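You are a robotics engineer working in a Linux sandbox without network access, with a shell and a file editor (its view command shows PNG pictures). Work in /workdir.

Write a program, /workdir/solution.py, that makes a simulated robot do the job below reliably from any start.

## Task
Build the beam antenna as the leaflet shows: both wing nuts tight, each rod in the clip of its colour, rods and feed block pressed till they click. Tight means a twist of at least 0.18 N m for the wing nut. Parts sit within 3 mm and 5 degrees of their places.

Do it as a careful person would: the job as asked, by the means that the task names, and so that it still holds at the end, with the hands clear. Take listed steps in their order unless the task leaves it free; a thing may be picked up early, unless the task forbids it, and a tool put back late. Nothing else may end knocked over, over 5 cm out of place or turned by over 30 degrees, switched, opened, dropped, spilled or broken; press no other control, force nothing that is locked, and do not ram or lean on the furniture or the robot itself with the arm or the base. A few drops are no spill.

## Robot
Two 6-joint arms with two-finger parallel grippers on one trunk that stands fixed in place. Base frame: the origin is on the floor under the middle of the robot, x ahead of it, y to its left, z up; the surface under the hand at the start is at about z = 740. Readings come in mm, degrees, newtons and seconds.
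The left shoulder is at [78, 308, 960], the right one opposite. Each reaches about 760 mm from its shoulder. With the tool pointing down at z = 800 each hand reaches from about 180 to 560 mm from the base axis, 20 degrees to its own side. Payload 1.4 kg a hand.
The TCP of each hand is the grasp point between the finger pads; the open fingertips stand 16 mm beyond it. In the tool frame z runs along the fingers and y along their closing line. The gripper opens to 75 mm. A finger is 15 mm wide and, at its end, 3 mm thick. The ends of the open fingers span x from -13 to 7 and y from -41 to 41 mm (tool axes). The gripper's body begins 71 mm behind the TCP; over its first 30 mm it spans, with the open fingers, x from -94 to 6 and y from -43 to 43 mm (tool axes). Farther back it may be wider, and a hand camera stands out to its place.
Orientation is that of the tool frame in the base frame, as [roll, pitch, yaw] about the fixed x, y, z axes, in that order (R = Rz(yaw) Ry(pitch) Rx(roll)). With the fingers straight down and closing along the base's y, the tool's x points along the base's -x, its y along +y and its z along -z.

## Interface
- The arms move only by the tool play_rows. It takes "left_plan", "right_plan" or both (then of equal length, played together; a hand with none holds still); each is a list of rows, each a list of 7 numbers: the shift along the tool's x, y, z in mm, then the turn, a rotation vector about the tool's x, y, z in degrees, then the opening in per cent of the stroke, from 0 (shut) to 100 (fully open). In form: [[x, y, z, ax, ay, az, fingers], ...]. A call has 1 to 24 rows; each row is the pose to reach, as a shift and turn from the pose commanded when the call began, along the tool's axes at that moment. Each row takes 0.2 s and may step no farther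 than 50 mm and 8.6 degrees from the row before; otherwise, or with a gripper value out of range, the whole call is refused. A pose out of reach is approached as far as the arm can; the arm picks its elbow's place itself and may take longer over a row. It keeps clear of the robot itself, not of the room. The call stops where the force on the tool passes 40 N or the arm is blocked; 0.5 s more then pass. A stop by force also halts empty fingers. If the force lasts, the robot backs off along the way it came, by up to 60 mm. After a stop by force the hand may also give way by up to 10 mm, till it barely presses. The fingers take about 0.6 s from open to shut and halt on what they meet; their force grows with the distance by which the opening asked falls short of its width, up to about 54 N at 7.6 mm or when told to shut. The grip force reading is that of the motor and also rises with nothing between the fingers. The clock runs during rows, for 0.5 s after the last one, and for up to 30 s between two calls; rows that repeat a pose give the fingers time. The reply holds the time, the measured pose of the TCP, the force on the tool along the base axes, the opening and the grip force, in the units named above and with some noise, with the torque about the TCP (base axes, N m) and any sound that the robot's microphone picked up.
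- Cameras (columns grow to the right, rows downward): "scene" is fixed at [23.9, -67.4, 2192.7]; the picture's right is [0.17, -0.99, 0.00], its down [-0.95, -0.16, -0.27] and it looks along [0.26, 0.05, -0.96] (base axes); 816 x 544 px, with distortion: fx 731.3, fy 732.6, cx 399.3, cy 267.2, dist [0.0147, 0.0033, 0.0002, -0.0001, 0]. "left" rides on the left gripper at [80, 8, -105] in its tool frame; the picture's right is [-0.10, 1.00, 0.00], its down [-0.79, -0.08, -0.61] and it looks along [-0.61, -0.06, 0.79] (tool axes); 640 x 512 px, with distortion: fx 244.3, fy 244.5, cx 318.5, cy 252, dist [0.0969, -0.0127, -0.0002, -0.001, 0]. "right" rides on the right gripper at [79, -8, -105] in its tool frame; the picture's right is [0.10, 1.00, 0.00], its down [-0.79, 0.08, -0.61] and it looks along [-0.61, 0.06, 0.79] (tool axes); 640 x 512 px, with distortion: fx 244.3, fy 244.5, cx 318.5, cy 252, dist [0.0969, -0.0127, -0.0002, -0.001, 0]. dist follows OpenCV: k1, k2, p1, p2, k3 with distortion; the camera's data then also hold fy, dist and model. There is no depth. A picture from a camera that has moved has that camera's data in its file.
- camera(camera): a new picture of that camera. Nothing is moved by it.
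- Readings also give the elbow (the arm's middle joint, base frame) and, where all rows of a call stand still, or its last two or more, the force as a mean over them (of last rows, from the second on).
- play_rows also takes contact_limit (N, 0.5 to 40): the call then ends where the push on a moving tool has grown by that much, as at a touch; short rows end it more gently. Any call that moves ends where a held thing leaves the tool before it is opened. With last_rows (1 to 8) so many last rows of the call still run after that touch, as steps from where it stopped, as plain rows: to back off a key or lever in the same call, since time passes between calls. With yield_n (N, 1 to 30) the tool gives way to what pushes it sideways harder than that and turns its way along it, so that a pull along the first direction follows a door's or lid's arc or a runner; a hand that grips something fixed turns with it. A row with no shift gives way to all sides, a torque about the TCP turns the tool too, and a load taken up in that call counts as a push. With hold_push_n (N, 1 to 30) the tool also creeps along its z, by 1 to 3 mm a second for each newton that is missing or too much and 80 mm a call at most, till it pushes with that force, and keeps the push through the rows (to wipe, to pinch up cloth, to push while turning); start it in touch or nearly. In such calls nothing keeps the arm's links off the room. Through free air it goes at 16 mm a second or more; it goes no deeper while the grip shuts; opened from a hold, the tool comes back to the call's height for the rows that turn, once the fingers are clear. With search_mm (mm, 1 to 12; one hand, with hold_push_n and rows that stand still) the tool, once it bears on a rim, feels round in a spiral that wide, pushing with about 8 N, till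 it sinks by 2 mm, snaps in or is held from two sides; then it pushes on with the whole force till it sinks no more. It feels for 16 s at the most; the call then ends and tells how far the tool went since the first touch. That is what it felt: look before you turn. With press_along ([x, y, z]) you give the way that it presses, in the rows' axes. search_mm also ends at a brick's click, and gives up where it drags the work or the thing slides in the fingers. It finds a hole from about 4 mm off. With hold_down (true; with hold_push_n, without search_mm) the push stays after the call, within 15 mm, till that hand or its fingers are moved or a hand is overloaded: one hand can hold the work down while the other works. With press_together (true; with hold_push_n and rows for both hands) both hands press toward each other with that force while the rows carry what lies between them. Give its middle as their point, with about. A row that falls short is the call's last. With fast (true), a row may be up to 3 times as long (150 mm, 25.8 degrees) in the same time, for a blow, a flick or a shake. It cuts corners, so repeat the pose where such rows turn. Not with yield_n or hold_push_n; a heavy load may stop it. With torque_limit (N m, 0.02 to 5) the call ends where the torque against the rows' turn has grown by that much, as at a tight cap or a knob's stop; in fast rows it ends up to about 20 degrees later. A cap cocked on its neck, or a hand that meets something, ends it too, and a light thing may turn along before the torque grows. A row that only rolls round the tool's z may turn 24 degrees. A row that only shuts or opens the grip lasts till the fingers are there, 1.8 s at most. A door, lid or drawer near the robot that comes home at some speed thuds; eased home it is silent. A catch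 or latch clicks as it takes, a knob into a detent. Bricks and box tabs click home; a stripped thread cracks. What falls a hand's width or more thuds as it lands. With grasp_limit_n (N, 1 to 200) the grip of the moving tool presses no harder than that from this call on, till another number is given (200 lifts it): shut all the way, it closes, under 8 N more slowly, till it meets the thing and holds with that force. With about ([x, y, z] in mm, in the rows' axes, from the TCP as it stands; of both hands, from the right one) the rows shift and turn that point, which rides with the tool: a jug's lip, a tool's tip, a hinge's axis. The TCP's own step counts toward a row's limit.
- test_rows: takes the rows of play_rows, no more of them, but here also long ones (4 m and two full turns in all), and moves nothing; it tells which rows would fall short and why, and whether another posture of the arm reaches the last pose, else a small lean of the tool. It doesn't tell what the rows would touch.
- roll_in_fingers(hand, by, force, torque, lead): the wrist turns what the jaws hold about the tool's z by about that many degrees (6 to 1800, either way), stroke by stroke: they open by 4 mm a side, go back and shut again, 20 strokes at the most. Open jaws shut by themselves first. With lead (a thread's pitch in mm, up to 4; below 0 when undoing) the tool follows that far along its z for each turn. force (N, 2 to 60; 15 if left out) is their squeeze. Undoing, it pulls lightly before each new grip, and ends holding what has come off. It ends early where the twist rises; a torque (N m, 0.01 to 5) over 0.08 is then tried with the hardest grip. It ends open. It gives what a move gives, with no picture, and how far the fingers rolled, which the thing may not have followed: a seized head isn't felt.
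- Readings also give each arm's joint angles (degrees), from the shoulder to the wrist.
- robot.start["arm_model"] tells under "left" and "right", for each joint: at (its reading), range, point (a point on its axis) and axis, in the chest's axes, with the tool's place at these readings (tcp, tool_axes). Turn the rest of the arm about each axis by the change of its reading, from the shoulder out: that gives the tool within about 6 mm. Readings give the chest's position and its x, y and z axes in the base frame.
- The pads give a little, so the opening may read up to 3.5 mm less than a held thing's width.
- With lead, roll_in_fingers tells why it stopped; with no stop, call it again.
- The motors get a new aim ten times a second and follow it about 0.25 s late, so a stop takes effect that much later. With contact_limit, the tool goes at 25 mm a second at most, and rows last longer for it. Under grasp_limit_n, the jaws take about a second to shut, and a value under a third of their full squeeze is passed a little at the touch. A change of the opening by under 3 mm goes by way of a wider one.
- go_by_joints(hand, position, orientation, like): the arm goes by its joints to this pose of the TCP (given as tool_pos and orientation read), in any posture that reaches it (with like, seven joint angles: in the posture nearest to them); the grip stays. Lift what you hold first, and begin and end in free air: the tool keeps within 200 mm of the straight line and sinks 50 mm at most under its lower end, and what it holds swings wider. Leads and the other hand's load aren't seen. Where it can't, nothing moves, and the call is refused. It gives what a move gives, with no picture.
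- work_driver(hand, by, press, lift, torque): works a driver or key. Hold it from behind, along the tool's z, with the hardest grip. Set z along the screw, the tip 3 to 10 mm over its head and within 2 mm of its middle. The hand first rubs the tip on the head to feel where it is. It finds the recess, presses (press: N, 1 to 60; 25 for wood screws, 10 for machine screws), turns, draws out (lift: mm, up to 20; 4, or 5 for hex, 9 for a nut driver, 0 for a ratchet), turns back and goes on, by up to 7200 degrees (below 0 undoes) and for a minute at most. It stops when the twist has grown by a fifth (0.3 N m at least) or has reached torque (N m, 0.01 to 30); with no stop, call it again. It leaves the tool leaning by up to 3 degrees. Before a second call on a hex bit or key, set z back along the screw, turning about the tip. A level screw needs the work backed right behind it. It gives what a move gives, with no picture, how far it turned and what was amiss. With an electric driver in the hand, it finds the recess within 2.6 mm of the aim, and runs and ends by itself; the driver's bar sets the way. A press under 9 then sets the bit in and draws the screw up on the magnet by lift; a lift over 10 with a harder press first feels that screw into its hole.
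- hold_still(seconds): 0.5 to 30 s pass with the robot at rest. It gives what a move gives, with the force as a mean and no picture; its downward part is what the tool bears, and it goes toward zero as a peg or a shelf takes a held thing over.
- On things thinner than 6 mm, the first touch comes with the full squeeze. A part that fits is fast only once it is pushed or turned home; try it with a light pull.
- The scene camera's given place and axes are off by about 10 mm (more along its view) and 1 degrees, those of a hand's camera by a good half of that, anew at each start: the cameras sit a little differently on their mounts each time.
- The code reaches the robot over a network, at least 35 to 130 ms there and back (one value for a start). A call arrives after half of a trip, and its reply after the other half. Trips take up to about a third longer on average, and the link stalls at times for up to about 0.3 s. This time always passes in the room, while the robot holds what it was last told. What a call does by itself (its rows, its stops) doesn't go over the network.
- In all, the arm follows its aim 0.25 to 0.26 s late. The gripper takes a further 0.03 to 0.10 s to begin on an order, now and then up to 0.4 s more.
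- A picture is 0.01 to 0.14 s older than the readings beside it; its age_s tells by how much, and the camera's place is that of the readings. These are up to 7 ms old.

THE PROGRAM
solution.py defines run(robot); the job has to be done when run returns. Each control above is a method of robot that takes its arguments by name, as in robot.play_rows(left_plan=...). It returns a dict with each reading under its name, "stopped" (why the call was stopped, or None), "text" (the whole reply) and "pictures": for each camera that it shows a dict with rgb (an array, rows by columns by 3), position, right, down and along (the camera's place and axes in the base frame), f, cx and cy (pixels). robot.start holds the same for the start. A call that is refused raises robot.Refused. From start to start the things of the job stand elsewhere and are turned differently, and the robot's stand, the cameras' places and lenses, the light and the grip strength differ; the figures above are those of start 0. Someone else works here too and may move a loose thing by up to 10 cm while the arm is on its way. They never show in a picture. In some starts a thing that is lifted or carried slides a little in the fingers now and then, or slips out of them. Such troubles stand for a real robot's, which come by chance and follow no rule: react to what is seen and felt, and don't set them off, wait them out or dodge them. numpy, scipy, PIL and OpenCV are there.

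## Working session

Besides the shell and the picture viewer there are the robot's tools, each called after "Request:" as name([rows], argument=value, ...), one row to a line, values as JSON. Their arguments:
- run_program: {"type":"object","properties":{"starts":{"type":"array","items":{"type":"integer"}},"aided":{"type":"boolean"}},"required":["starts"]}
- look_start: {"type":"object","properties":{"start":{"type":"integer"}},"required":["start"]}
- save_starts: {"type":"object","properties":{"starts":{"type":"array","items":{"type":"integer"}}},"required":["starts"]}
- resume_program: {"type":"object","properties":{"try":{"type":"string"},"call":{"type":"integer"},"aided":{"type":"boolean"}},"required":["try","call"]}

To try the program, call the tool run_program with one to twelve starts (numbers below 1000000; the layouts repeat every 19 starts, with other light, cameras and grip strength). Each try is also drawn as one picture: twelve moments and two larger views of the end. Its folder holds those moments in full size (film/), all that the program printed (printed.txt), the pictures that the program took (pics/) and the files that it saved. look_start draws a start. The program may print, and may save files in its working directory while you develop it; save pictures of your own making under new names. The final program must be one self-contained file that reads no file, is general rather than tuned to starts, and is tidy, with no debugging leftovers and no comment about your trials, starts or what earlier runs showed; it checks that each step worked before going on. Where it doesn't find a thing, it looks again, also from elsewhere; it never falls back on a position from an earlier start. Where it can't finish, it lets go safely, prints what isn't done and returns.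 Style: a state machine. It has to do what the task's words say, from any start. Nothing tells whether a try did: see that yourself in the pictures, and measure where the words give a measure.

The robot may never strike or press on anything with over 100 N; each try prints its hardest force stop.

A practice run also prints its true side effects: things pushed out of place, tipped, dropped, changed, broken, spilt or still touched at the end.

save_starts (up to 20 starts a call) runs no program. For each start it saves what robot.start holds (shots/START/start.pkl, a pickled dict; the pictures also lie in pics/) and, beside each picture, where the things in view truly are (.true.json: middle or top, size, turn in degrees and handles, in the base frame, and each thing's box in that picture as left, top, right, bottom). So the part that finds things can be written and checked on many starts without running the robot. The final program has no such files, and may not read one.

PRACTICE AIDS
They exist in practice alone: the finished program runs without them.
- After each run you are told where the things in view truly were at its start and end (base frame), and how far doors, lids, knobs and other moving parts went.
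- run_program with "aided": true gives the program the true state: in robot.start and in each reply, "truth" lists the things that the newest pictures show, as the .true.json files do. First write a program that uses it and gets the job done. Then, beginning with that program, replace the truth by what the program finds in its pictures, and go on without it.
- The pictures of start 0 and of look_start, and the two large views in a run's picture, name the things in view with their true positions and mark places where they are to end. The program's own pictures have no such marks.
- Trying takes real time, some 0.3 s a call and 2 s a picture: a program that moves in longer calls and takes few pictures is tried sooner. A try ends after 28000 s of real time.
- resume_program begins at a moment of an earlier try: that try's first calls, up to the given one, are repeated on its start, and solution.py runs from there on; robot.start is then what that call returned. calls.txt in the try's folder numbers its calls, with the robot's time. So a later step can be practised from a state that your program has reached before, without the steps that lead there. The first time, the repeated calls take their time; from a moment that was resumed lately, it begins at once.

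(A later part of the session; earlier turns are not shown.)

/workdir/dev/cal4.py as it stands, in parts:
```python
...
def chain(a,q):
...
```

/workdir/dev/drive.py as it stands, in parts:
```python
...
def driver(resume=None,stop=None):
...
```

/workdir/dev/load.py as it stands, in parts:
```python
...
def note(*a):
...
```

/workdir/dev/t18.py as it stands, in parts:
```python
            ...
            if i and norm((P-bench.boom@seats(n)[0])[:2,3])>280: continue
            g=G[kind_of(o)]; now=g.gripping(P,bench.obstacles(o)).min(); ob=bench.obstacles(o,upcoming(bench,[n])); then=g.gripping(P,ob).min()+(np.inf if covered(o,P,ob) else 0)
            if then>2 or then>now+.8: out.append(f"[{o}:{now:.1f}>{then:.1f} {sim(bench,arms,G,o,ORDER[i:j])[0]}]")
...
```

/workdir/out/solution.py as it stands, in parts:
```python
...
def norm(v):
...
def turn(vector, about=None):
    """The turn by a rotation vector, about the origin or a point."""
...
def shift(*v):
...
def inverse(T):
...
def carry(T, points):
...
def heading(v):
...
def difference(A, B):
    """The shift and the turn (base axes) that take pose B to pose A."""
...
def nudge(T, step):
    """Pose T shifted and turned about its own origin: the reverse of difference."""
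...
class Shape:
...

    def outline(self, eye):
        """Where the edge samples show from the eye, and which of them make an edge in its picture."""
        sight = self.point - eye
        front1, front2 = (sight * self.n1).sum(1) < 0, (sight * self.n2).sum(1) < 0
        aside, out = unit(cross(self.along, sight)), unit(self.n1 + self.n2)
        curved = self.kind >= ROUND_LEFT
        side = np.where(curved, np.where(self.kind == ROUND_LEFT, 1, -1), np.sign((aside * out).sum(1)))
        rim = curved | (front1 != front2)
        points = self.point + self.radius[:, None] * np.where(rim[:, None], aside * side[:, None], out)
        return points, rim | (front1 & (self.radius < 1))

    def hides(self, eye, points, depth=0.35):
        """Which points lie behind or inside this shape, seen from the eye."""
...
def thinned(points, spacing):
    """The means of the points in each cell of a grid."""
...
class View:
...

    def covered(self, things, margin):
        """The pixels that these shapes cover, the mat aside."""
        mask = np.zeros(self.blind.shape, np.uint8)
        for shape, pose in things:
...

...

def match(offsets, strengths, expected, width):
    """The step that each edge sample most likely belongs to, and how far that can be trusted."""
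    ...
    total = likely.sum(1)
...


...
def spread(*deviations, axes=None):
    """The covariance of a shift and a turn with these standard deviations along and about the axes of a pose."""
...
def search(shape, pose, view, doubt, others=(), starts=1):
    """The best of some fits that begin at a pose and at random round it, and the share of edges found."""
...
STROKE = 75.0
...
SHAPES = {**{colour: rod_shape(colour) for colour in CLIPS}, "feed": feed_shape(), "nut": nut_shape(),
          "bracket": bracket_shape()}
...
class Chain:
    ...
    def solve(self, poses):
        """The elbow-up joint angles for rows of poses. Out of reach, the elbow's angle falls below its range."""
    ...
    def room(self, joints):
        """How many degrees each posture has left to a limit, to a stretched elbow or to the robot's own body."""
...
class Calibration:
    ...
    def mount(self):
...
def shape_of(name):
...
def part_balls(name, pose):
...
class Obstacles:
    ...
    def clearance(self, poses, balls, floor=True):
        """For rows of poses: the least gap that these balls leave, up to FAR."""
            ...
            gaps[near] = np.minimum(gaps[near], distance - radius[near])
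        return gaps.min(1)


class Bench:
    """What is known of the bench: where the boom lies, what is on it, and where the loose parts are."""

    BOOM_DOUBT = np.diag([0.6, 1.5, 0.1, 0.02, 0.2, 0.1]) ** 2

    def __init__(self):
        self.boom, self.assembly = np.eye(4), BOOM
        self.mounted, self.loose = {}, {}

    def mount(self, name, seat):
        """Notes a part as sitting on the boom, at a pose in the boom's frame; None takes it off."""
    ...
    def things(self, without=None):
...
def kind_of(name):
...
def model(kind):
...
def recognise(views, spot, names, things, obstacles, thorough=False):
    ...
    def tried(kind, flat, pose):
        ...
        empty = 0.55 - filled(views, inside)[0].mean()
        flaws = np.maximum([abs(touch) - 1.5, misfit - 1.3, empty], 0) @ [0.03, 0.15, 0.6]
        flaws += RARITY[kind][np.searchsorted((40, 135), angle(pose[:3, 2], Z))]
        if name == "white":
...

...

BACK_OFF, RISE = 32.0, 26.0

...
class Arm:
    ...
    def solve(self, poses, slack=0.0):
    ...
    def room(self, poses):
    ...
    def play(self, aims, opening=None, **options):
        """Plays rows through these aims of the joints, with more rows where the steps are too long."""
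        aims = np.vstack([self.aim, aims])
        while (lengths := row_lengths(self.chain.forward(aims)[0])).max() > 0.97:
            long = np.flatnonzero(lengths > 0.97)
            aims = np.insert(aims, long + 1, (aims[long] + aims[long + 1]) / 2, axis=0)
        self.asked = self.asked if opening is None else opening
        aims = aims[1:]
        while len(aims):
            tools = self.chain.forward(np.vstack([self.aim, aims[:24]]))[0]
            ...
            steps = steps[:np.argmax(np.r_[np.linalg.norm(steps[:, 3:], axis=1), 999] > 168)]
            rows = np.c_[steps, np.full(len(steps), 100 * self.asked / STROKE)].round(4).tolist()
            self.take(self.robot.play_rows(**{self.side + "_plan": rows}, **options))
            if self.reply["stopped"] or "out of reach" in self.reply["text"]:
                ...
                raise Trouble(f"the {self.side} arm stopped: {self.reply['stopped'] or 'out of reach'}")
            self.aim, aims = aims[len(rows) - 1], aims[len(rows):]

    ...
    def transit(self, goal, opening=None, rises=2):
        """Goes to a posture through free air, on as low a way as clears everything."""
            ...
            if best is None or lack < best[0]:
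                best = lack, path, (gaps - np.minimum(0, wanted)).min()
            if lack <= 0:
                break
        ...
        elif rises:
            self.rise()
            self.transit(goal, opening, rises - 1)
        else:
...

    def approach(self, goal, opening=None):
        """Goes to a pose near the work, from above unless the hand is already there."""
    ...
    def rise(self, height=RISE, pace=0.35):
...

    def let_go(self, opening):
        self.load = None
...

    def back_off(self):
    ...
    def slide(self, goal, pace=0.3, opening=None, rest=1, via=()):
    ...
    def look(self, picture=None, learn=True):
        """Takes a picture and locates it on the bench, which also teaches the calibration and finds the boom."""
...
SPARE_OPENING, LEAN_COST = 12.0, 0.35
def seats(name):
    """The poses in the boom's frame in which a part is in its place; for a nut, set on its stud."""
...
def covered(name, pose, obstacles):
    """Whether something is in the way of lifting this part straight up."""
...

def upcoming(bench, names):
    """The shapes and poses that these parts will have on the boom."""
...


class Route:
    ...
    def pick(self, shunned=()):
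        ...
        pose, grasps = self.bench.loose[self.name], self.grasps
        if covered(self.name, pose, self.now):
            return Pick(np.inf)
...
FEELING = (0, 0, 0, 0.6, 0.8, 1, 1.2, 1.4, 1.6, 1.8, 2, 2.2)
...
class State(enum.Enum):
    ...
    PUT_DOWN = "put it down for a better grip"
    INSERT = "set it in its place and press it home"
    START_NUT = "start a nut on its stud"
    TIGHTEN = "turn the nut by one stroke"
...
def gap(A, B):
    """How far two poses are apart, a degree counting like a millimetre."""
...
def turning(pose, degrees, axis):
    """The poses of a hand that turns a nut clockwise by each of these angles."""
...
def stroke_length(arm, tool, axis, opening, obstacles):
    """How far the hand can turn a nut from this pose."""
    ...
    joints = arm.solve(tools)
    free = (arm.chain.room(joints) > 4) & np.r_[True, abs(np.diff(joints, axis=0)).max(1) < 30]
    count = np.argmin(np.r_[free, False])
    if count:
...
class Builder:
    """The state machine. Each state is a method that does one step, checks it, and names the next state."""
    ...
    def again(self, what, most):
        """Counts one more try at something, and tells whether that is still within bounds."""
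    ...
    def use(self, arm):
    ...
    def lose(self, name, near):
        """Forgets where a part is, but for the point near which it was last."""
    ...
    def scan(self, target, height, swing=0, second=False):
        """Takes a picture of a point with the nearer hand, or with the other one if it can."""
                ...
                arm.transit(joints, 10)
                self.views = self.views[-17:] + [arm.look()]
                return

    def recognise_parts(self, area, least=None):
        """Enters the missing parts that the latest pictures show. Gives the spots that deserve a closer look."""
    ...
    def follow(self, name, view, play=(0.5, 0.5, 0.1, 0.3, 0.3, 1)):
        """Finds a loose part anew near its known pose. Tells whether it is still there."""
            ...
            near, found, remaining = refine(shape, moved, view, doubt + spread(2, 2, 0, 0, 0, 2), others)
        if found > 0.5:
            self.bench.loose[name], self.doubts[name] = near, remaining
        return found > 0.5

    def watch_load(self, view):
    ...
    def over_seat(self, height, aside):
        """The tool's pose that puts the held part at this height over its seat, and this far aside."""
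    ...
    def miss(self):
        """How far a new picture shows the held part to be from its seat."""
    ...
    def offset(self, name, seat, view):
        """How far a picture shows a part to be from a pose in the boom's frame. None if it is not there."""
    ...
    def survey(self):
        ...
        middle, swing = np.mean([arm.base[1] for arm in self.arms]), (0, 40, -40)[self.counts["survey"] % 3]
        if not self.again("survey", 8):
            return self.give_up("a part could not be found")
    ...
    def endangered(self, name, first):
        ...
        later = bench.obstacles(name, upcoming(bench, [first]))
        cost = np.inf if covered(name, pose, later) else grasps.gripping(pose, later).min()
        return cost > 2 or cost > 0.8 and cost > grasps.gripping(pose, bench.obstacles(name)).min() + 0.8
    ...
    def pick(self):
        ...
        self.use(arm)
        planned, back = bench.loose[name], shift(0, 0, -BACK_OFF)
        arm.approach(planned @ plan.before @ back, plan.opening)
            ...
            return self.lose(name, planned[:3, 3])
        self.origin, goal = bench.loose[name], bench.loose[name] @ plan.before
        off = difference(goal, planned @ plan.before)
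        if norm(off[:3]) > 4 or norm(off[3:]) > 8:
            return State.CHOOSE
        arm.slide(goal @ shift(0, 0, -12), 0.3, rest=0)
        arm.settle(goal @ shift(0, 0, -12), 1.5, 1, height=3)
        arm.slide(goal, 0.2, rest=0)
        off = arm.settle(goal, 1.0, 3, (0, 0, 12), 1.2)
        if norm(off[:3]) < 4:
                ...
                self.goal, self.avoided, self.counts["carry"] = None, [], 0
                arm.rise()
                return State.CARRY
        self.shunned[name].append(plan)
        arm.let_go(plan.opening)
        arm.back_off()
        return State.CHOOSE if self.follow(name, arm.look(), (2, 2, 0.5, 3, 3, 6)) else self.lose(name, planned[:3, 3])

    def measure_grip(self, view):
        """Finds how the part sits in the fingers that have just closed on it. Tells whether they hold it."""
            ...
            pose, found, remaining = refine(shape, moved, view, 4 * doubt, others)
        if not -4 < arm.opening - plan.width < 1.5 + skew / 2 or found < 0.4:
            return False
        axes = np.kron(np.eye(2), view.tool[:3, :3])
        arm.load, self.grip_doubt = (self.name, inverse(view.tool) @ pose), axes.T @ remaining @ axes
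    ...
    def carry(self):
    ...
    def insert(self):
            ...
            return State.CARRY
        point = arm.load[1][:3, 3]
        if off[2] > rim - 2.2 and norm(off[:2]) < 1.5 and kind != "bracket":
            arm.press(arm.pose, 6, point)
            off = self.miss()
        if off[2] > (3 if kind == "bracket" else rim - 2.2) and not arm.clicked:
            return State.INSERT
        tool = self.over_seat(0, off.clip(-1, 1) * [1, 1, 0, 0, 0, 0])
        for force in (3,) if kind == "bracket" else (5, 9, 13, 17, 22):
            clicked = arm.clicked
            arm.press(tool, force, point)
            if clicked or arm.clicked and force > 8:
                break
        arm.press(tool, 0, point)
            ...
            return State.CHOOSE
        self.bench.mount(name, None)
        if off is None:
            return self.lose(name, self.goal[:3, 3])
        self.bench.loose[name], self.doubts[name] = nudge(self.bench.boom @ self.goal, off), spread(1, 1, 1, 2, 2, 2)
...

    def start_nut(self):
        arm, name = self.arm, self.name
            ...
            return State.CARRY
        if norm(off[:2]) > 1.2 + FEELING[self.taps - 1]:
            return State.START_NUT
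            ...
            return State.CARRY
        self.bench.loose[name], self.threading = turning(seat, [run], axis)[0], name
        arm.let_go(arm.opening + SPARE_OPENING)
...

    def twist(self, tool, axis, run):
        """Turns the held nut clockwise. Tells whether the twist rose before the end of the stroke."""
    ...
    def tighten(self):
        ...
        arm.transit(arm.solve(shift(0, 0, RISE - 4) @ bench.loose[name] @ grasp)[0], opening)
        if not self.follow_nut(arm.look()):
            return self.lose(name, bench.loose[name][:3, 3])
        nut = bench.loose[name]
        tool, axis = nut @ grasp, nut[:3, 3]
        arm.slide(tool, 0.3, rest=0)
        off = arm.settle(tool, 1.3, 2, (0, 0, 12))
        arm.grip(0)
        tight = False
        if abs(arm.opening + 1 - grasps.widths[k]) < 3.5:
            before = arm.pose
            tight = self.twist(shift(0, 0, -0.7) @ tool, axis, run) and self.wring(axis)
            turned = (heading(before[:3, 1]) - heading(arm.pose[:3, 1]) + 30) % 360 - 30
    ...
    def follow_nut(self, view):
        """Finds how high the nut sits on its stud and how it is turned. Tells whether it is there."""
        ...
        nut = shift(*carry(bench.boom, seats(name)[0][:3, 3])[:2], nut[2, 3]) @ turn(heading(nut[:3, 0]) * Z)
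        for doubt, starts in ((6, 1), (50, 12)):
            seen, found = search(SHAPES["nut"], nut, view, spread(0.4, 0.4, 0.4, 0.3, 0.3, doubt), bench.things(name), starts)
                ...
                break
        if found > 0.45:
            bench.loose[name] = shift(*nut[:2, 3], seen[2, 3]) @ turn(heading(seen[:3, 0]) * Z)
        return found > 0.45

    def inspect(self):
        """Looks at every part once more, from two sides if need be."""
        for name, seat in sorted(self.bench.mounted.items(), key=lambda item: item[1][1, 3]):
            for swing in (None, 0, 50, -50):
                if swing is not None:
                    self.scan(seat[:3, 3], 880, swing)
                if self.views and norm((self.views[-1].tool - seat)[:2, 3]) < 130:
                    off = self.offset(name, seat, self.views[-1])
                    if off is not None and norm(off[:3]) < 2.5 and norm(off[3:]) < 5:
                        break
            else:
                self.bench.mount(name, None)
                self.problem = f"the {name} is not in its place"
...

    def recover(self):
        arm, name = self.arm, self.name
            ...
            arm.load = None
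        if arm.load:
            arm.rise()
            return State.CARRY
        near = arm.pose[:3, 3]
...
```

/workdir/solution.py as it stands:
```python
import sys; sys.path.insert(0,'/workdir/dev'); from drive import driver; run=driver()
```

```bash
cd /workdir; cat > dev/ed.py <<'E'
class F:
    def __init__(s,n):
        import glob; s.p=glob.glob(f'/workdir/src/{n}*.py')[0]; s.s=open(s.p).read()
    def rep(s,a,b):
        assert s.s.count(a)==1,(s.s.count(a),a); s.s=s.s.replace(a,b); return s
    def cut(s,a,b,new):
        assert s.s.count(a)==1,(s.s.count(a),a); i=s.s.index(a); j=s.s.index(b,i); s.s=s.s[:i]+new+s.s[j:]; return s
    def __enter__(s): return s
    def __exit__(s,*e):
        if not e[0]: open(s.p,'w').write(s.s)
E
cd dev; python - <<'E'
from ed import F
with F('b_shapes') as f:
    f.rep('''    def outline(self, eye):''','''    def contains(self, points, depth=1.0):
        """Which points lie well inside this shape."""
        heights = points @ self.planes[:, :3].T + self.planes[:, 3]
        return (np.maximum.reduceat(heights, self.first, axis=1) < -depth).any(1)

    def outline(self, eye):''')
with F('c_views') as f:
    f.rep('''def match(offsets''','''def exposure(shape, pose, eye, others):
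    """The share of a shape's surface that none of the other things hides from the eye."""
    points = carry(pose, thinned(shape.cloud, 5))
    hidden = [other.hides(carry(inverse(place), eye), carry(inverse(place), points)) for other, place in others]
    return 1 - np.any(hidden, axis=0).mean()


def match(offsets''')
with F('f_parts') as f:
    f.rep('''        flaws = np.maximum([abs(touch) - 1.5, misfit - 1.3, empty], 0) @ [0.03, 0.15, 0.6]
''','''        buried = np.any([shape.contains(carry(inverse(place), inside)) for shape, place in things], axis=0).mean()
        hidden = 1 - max(exposure(model(kind), pose, view.pose[:3, 3], things) for view in views)
        flaws = np.maximum([abs(touch) - 1.5, misfit - 1.3, empty, buried - 0.04, hidden - 0.4], 0) @ [0.03, 0.15, 0.6, 1, 0.7]
''')
with F('f_board') as f:
    f.rep('''        return gaps.min(1)


class Bench:''','''        return gaps.min(1)

    def shortfall(self, pose, balls, corners):
        """By how much these balls come nearer to things than they should, shifted from a pose by way of these corners."""
        corners = np.vstack([np.zeros(3), corners])
        gone = np.r_[0, np.cumsum(np.linalg.norm(np.diff(corners, axis=0), axis=1))]
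        steps = np.arange(0, gone[-1] + 1, 3)
        shifts = np.column_stack([np.interp(steps, gone, column) for column in corners.T])
        gaps = self.clearance([shift(step) @ pose for step in shifts], balls, False)
        return max(0, (np.minimum(4, gaps[0] - 1.5 + 0.15 * steps) - gaps).max())


class Bench:''')
with F('g_arm') as f:
    f.rep('BACK_OFF, RISE = 32.0, 26.0','BACK_OFF, RISE, SKY = 32.0, 26.0, 90.0')
    f.rep('''        """Plays rows through these aims of the joints, with more rows where the steps are too long."""
''','''        """Plays rows through these aims of the joints, with more rows where the steps are too long.

        The fingers open at once, but close only when the arm has arrived.
        """
''')
    f.rep('''        self.asked = self.asked if opening is None else opening
        aims = aims[1:]
''','''        opening = self.asked if opening is None else opening
        aims, openings = aims[1:], np.where((aims[:-1] == aims[-1]).all(1), opening, max(opening, self.asked))
''')
    f.rep('''            rows = np.c_[steps, np.full(len(steps), 100 * self.asked / STROKE)].round(4).tolist()
''','''            rows = np.c_[steps, 100 * openings[:len(steps)] / STROKE].round(4).tolist()
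            self.asked = openings[len(rows) - 1]
''')
    f.rep('''            self.aim, aims = aims[len(rows) - 1], aims[len(rows):]''','''            self.aim, aims, openings = aims[len(rows) - 1], aims[len(rows):], openings[len(rows):]''')
    f.rep('''                best = lack, path, (gaps - np.minimum(0, wanted)).min()
''','''                best = lack, path, (gaps - np.minimum(4 if rises else 1, wanted)).min()
''')
    f.rep('''            self.rise()
            self.transit(goal, opening, rises - 1)''','''            self.lift_out()
            self.transit(goal, opening, rises - 1)''')
    f.rep('''    def let_go(self, opening):''','''    def lift_out(self):
        """Lifts the hand and its load, first drawing them sideways from under anything that lies above."""
        obstacles, balls, pose = self.bench.obstacles(), self.balls(), self.pose

        def cost(way):
            out_of_reach = max(0, -self.room([shift(corner) @ pose for corner in way]).min())
            return obstacles.shortfall(pose, balls, [*way, way[-1] + SKY * Z]) + out_of_reach + norm(way[-1][:2]) / 60

        ways = [[RISE * Z]]
        if obstacles.shortfall(pose, balls, [SKY * Z]) > 0.5:
            for height, length, yaw in itertools.product((5, 12), (15, 30, 50, 80), range(0, 360, 30)):
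                aside = carry(turn(yaw * Z), length * X)
                ways.append([height * Z, height * Z + aside, RISE * Z + aside])
        *via, goal = (shift(corner) @ pose for corner in min(ways, key=cost))
        note("lift out", len(ways), goal[:3, 3] - pose[:3, 3])
        self.slide(goal, 0.2 if via else 0.35, rest=2, via=via)

    def let_go(self, opening):''')
with F('h_route') as f:
    f.cut('def covered(','def upcoming(','''def covered(name, pose, obstacles, height):
    """Whether something is in the way of lifting this part straight up by this much."""
    return obstacles.shortfall(pose, part_balls(name, np.eye(4)), [height * Z]) > 0.5


''')
    f.rep('if covered(self.name, pose, self.now):','if covered(self.name, pose, self.now, 9):')
with F('i_job') as f:
    f.rep('''    INSERT = "set it in its place and press it home"
''','''    INSERT = "set it in its place"
    PRESS = "press it home"
''')
    f.rep('''    free = (arm.chain.room(joints) > 4) & np.r_[True, abs(np.diff(joints, axis=0)).max(1) < 30]
''','''    free = (arm.chain.room(joints) > 4) & (arm.room(shift(0, 0, RISE) @ tools) > 1)
    free[1:] &= abs(np.diff(joints, axis=0)).max(1) < 30
''')
    f.rep('np.inf if covered(name, pose, later) else','np.inf if covered(name, pose, later, SKY) else')
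    f.rep('''        if found > 0.5:
            self.bench.loose[name], self.doubts[name] = near, remaining
        return found > 0.5
''','''        if found > 0.45:
            self.bench.loose[name], self.doubts[name] = near, remaining
        return found > 0.45

    def exposure(self, tool):
        """How much of the part at hand the camera would see with the tool at this pose."""
        eye, name = (tool @ self.arm.calibration.mount)[:3, 3], self.name
        return exposure(shape_of(name), self.bench.loose[name], eye, self.bench.things(name))

    def lookout(self, tool):
        """The lowest pose over this one from which the camera has a good view of the part at hand."""
        heights = np.array([0, 25, 50, 80])
        poses = np.array([shift(0, 0, height) @ tool for height in heights])
        merits = np.minimum([self.exposure(pose) for pose in poses], 0.8) - heights / 400
        return poses[np.argmax(merits * (self.arm.room(poses) > 0))]
''')
    f.cut('''        planned, back = bench.loose[name], shift''','''        self.origin, goal =''','''        planned = bench.loose[name]
        ready = planned @ plan.before @ shift(0, 0, -BACK_OFF)
        lookout = self.lookout(ready)
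        arm.approach(lookout, plan.opening)
        if not self.follow(name, arm.look()):
            self.shunned[name].append(plan)
            return self.lose(name, planned[:3, 3])
''')
    f.rep('''            return State.CHOOSE
        arm.slide(goal @ shift(0, 0, -12), 0.3, rest=0)''','''            return State.CHOOSE
        if gap(lookout, ready) > 1:
            arm.slide(ready, rest=2)
            arm.look()
        arm.slide(goal @ shift(0, 0, -12), 0.3, rest=0)''')
    f.rep('''                arm.rise()
                return State.CARRY
        self.shunned[name].append(plan)
        arm.let_go(plan.opening)
        arm.back_off()
''','''                seat = min(seats(name), key=lambda seat: gap(bench.boom @ seat, self.origin))
                if kind_of(name) != "nut" and gap(bench.boom @ seat, self.origin) < 18 and self.again(("repress", name), 2):
                    self.goal, self.taps, self.aside, arm.clicked = seat, 0, np.zeros(6), False
                    return State.PRESS
                arm.lift_out()
                return State.CARRY
        self.shunned[name].append(plan)
        arm.let_go(plan.opening)
        self.draw_back()
''')
    f.rep('''    def measure_grip(self, view):''','''    def draw_back(self):
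        """Takes the open hand off a loose part, to where its camera sees that part."""
        self.arm.back_off()
        if gap(lookout := self.lookout(self.arm.pose), self.arm.pose) > 1:
            self.arm.slide(lookout, rest=2)

    def measure_grip(self, view):''')
    f.rep('''        if not -4 < arm.opening - plan.width < 1.5 + skew / 2 or found < 0.4:
            return False
''','''        if self.exposure(view.tool) < 0.5:
            pose, remaining = starts[0], 4 * doubt
        elif found < 0.4:
            return False
        if not max(1, plan.width - 4) < arm.opening < plan.width + 1.5 + skew / 2:
            return False
''')
    f.rep('''        arm.back_off()
        return State.CHOOSE if self.follow(name, arm.look()) else self.lose(name, pose[:3, 3])''','''        self.draw_back()
        return State.CHOOSE if self.follow(name, arm.look()) else self.lose(name, pose[:3, 3])''')
    f.cut('''        point = arm.load[1][:3, 3]
''','''        for force in (3,)''','''        if off[2] > rim - 2.2 and norm(off[:2]) < 1.5 and kind != "bracket":
            arm.press(arm.pose, 6, arm.load[1][:3, 3])
            off = self.miss()
            note("pushed", off, arm.force, arm.clicked)
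        return State.PRESS if arm.clicked or off[2] < (3 if kind == "bracket" else rim - 2.2) else State.INSERT

    def press(self):
        arm, name, kind = self.arm, self.name, kind_of(self.name)
        point, off = arm.load[1][:3, 3], difference(arm.pose @ arm.load[1], self.bench.boom @ self.goal)
        tool = self.over_seat(0, off.clip(-1, 1) * [1, 1, 0, 0, 0, 0])
''')
    f.cut('''        if norm(off[:2]) > 1.2 + FEELING''','''        self.bench.loose[name], self.threading =''','''        if norm(off[:2]) > 1.3 + FEELING[self.taps - 1] / 2 + 0.3 * self.counts["false start", name]:
            return State.START_NUT
        seat = self.bench.boom @ self.goal
        tool, axis = seat @ inverse(arm.load[1]), seat[:3, 3]
        run = max(20, stroke_length(arm, tool, axis, arm.opening + SPARE_OPENING, self.route.now))
        self.twist(shift(0, 0, -3) @ tool, axis, run)
        tool = turning(tool, [run], axis)[0]
        note("started", run, difference(arm.pose, tool), arm.force, arm.torque)
        if not self.holds_fast(tool):
            self.counts["false start", name] += 1
            arm.slide(shift(0, 0, RISE) @ tool, 0.2, rest=2)
            return State.CARRY
''')
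    f.rep('''    def twist(self, tool, axis, run):''','''    def holds_fast(self, tool):
        """Tries with a light pull, up and to both sides, whether the held nut has caught the thread."""
        arm, places = self.arm, []
        arm.slide(shift(0, 0, 4) @ tool, 0.1, rest=0)
        for side in (7, -7):
            arm.slide(shift(side, 0, 4) @ tool, 0.15, rest=0)
            places.append((arm.pose @ arm.load[1])[0, 3])
            note("tug", difference(arm.pose, tool), arm.force)
        if places[0] - places[1] > 8:
            return False
        arm.slide(shift(0, 0, -1) @ tool, 0.1, via=[shift(0, 0, 4) @ tool])
        return True

    def twist(self, tool, axis, run):''')
    f.rep('''        if not self.follow_nut(arm.look()):
            return self.lose(name, bench.loose[name][:3, 3])
        nut = bench.loose[name]
''','''        if not self.follow_nut(arm.look()):
            expected = bench.loose[name]
            if not self.find_nut():
                return self.lose(name, expected[:3, 3])
            if gap(bench.loose[name], expected) > 12:
                return State.TIGHTEN
            self.use(arm)
            arm.transit(arm.solve(shift(0, 0, RISE - 4) @ bench.loose[name] @ grasp)[0], opening)
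            arm.look()
        nut = bench.loose[name]
''')
    f.rep('''        if not self.follow_nut(arm.look()):
            return self.lose(name, axis)
''','''        if not self.follow_nut(arm.look()) and not self.find_nut():
            return self.lose(name, axis)
''')
    f.cut('''        for doubt, starts in ((6, 1), (50, 12)):''','''    def recover(self):''','''        shape, others = SHAPES["nut"], bench.things(name)
        seen, found = search(shape, nut, view, spread(0.4, 0.4, 0.4, 0.3, 0.3, 6), others)
        note("nut", found, seen[2, 3], difference(seen, nut))
        if found < 0.55:
            other, score = search(shape, nut, view, spread(0.4, 0.4, 1.5, 0.3, 0.3, 50), others, 16)
            note("nut?", score, other[2, 3], difference(other, nut))
            seen, found = (other, score) if score > found + 0.06 else (seen, found)
        if found > 0.44:
            bench.loose[name] = shift(*nut[:2, 3], seen[2, 3]) @ turn(heading(seen[:3, 0]) * Z)
        return found > 0.44

    def find_nut(self):
        """Looks for the nut on its stud from several sides."""
        for swing in (0, 50, -50):
            if (view := self.scan(self.bench.loose[self.name][:3, 3], 860, swing)) and self.follow_nut(view):
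                return True
        return False

    def inspect(self):
        """Looks at every part once more, from other sides if need be. One that is off its seat is taken up again."""
        bench, view = self.bench, None
        for name, seat in sorted(bench.mounted.items(), key=lambda item: item[1][1, 3]):
            offsets = []
            for swing in (None, 0, 50, -50):
                view = view if swing is None else self.scan(seat[:3, 3], 880, swing)
                if view and norm((view.tool - seat)[:2, 3]) < 130 and (off := self.offset(name, seat, view)) is not None:
                    offsets.append(off)
                    if norm(off[:3]) < 2 and norm(off[3:]) < 4.5:
                        break
            else:
                off = np.median(offsets, axis=0) if offsets else None
                if off is None or kind_of(name) in ("rod", "feed") and off[2] > 1.5:
                    self.problem = f"the {name} is not in its place"
                    return self.unseat(name, seat, off)
        self.inspected = True
        return State.FINISH

''')
    f.cut('''        self.bench.mount(name, None)
        if off is None:
            return self.lose(name, self.goal''','''    def start_nut(''','''        return self.unseat(name, self.goal, off)

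    def unseat(self, name, seat, off):
        """Notes that a part is this far off its seat, or, with None, that it is gone from there."""
        self.bench.mount(name, None)
        if off is None:
            return self.lose(name, seat[:3, 3])
        self.bench.loose[name], self.doubts[name] = nudge(self.bench.boom @ seat, off), spread(1, 1, 1, 2, 2, 2)
        return State.CHOOSE

''')
    f.rep('''                self.views = self.views[-17:] + [arm.look()]
                return
''','''                self.views = self.views[-17:] + [arm.look()]
                return self.views[-1]
        return None
''')
    f.rep('''        if arm.load:
            arm.rise()
            return State.CARRY''','''        if arm.load:
            arm.lift_out()
            return State.CARRY''')
    f.rep('self.again("survey", 8)','self.again("survey", 5)')
E
sed -i 's/covered(o,P,ob)/covered(o,P,ob,SKY)/' t18.py
cat > e22.py <<'E'
"""capture test experiment"""
from drive import *
import drive
class T(Builder):
    k=0
    def lower(s,rim,depth):
        if rim==0 and s.counts['false start',s.name]==0 and s.counts['forced',s.name]==0:
            s.counts['forced',s.name]=1; s.aside=s.aside+[4*(1 if '1' in s.name else -.7),3*('2' in s.name),0,0,0,0]; off=Builder.lower(s,rim,depth); return off*0
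        return Builder.lower(s,rim,depth)
    def holds_fast(s,tool):
        r=Builder.holds_fast(s,tool); note('fast',r)
        if r: r=Builder.holds_fast(s,tool); note('fast again',r)
        return r
    def tighten(s):
        s.k+=1
        if s.k%3: return Builder.tighten(s)
        s.bench.mount(s.name,inverse(s.bench.boom)@s.bench.loose[s.name]); s.threading=None; s.arm.rise()
        return State.FINISH if s.name=='nut 2' else State.CHOOSE
def run(robot):
    drive.Builder=T
    driver()(robot)
E
python t31.py; (python t18.py 0 1 2 3 4 5 6 7 8 > /tmp/a.txt &) ; python t18.py 9 10 11 12 13 14 15 16 17 18 > /tmp/b.txt; sleep 3; cat /tmp/a.txt /tmp/b.txt | sed 's/ [a-z]*\( [12]\)\?:[0-9.]*[lr][^ ]*\( [0-9][^ ]*\)*//g'; echo "import sys; sys.path.insert(0,'/workdir/dev'); from e22 import run" > ../solution.py
```

```text
0.5820845435054816 0.18332090424552167 [ 33.15  43.65 751.32] [52, 54, 56, 58, 60, 62] [[-19.0, 174.0], [20.0, 126.0], [179.0, -105.0], [179.0, -21.0]]
67 126 196 35 0.49855253777076625 0.19855253777076626 [-130.51  166.34  754.92] [225, 227] [[-160.0, 216.0], [-136.0, 174.0], [-31.0, 228.0], [-40.0, 348.0], [-31.0, 156.0], [-199.0, 384.0], [-31.0, 204.0]]
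197 7 0 6
1 7 [brown:inf>inf 3.0lF6/44@-74,-43 ]
2 13 [orange:2.7>2.7 3.5lF6/30@-158,253s ]
3 8 [blue:0.0>inf 1.0r20/0@42,-259 ]
4 8 [nut 1:inf>inf 3.6lF3/34@-66,47 ] [green:0.0>inf 1.2l20/0@-177,63 ] [blue:0.0>inf 1.0r20/0@-154,-72 ]
5 8
6 14
7 12
8 7
9 13 [blue:0.1>inf 1.2r20/20@-156,-266 ]
10 17 [nut 1:inf>inf 4.3rF9/16@-60,-28s ]
11 5
12 7 [nut 2:3.4>3.4 2.9lF3/29@-125,225 ]
13 8 [brown:0.6>inf 2.5l20/40@-105,233 ]
14 6
15 11 [yellow:inf>inf 2.6rF6/19@-142,-72s ]
16 8 [nut 2:inf>inf 3.1rF3/42@-125,225 ] [brown:inf>inf 2.8lF6/35@-171,55 ] [orange:0.0>inf 1.2l20/10@-173,194 ]
17 8 [brown:0.5>inf 2.4r20/50@-94,-58 ] [feed:0.8>inf 2.3l20/40@-75,201 ]
18 8 [green:0.9>inf 3.0l28/40@-174,-224 ]
```

```bash
cd /workdir && ls && cat solution.py && cat dev/e22.py && wc -l src/*.py
```

```text
build.py
dev
out
pics
runs
shots
solution.py
src
start0
stub.py
v
import sys; sys.path.insert(0,'/workdir/dev'); from e22 import run
"""capture test experiment"""
from drive import *
import drive
class T(Builder):
    k=0
    def lower(s,rim,depth):
        if rim==0 and s.counts['false start',s.name]==0 and s.counts['forced',s.name]==0:
            s.counts['forced',s.name]=1; s.aside=s.aside+[4*(1 if '1' in s.name else -.7),3*('2' in s.name),0,0,0,0]; off=Builder.lower(s,rim,depth); return off*0
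        return Builder.lower(s,rim,depth)
    def holds_fast(s,tool):
        r=Builder.holds_fast(s,tool); note('fast',r)
        if r: r=Builder.holds_fast(s,tool); note('fast again',r)
        return r
    def tighten(s):
        s.k+=1
        if s.k%3: return Builder.tighten(s)
        s.bench.mount(s.name,inverse(s.bench.boom)@s.bench.loose[s.name]); s.threading=None; s.arm.rise()
        return State.FINISH if s.name=='nut 2' else State.CHOOSE
def run(robot):
    drive.Builder=T
    driver()(robot)
   100 src/a_geometry.py
   155 src/b_shapes.py
   209 src/c_views.py
   147 src/d_things.py
   184 src/e_chain.py
   181 src/f_board.py
   296 src/f_parts.py
   329 src/g_arm.py
   342 src/h_route.py
   681 src/i_job.py
  2624 total
```

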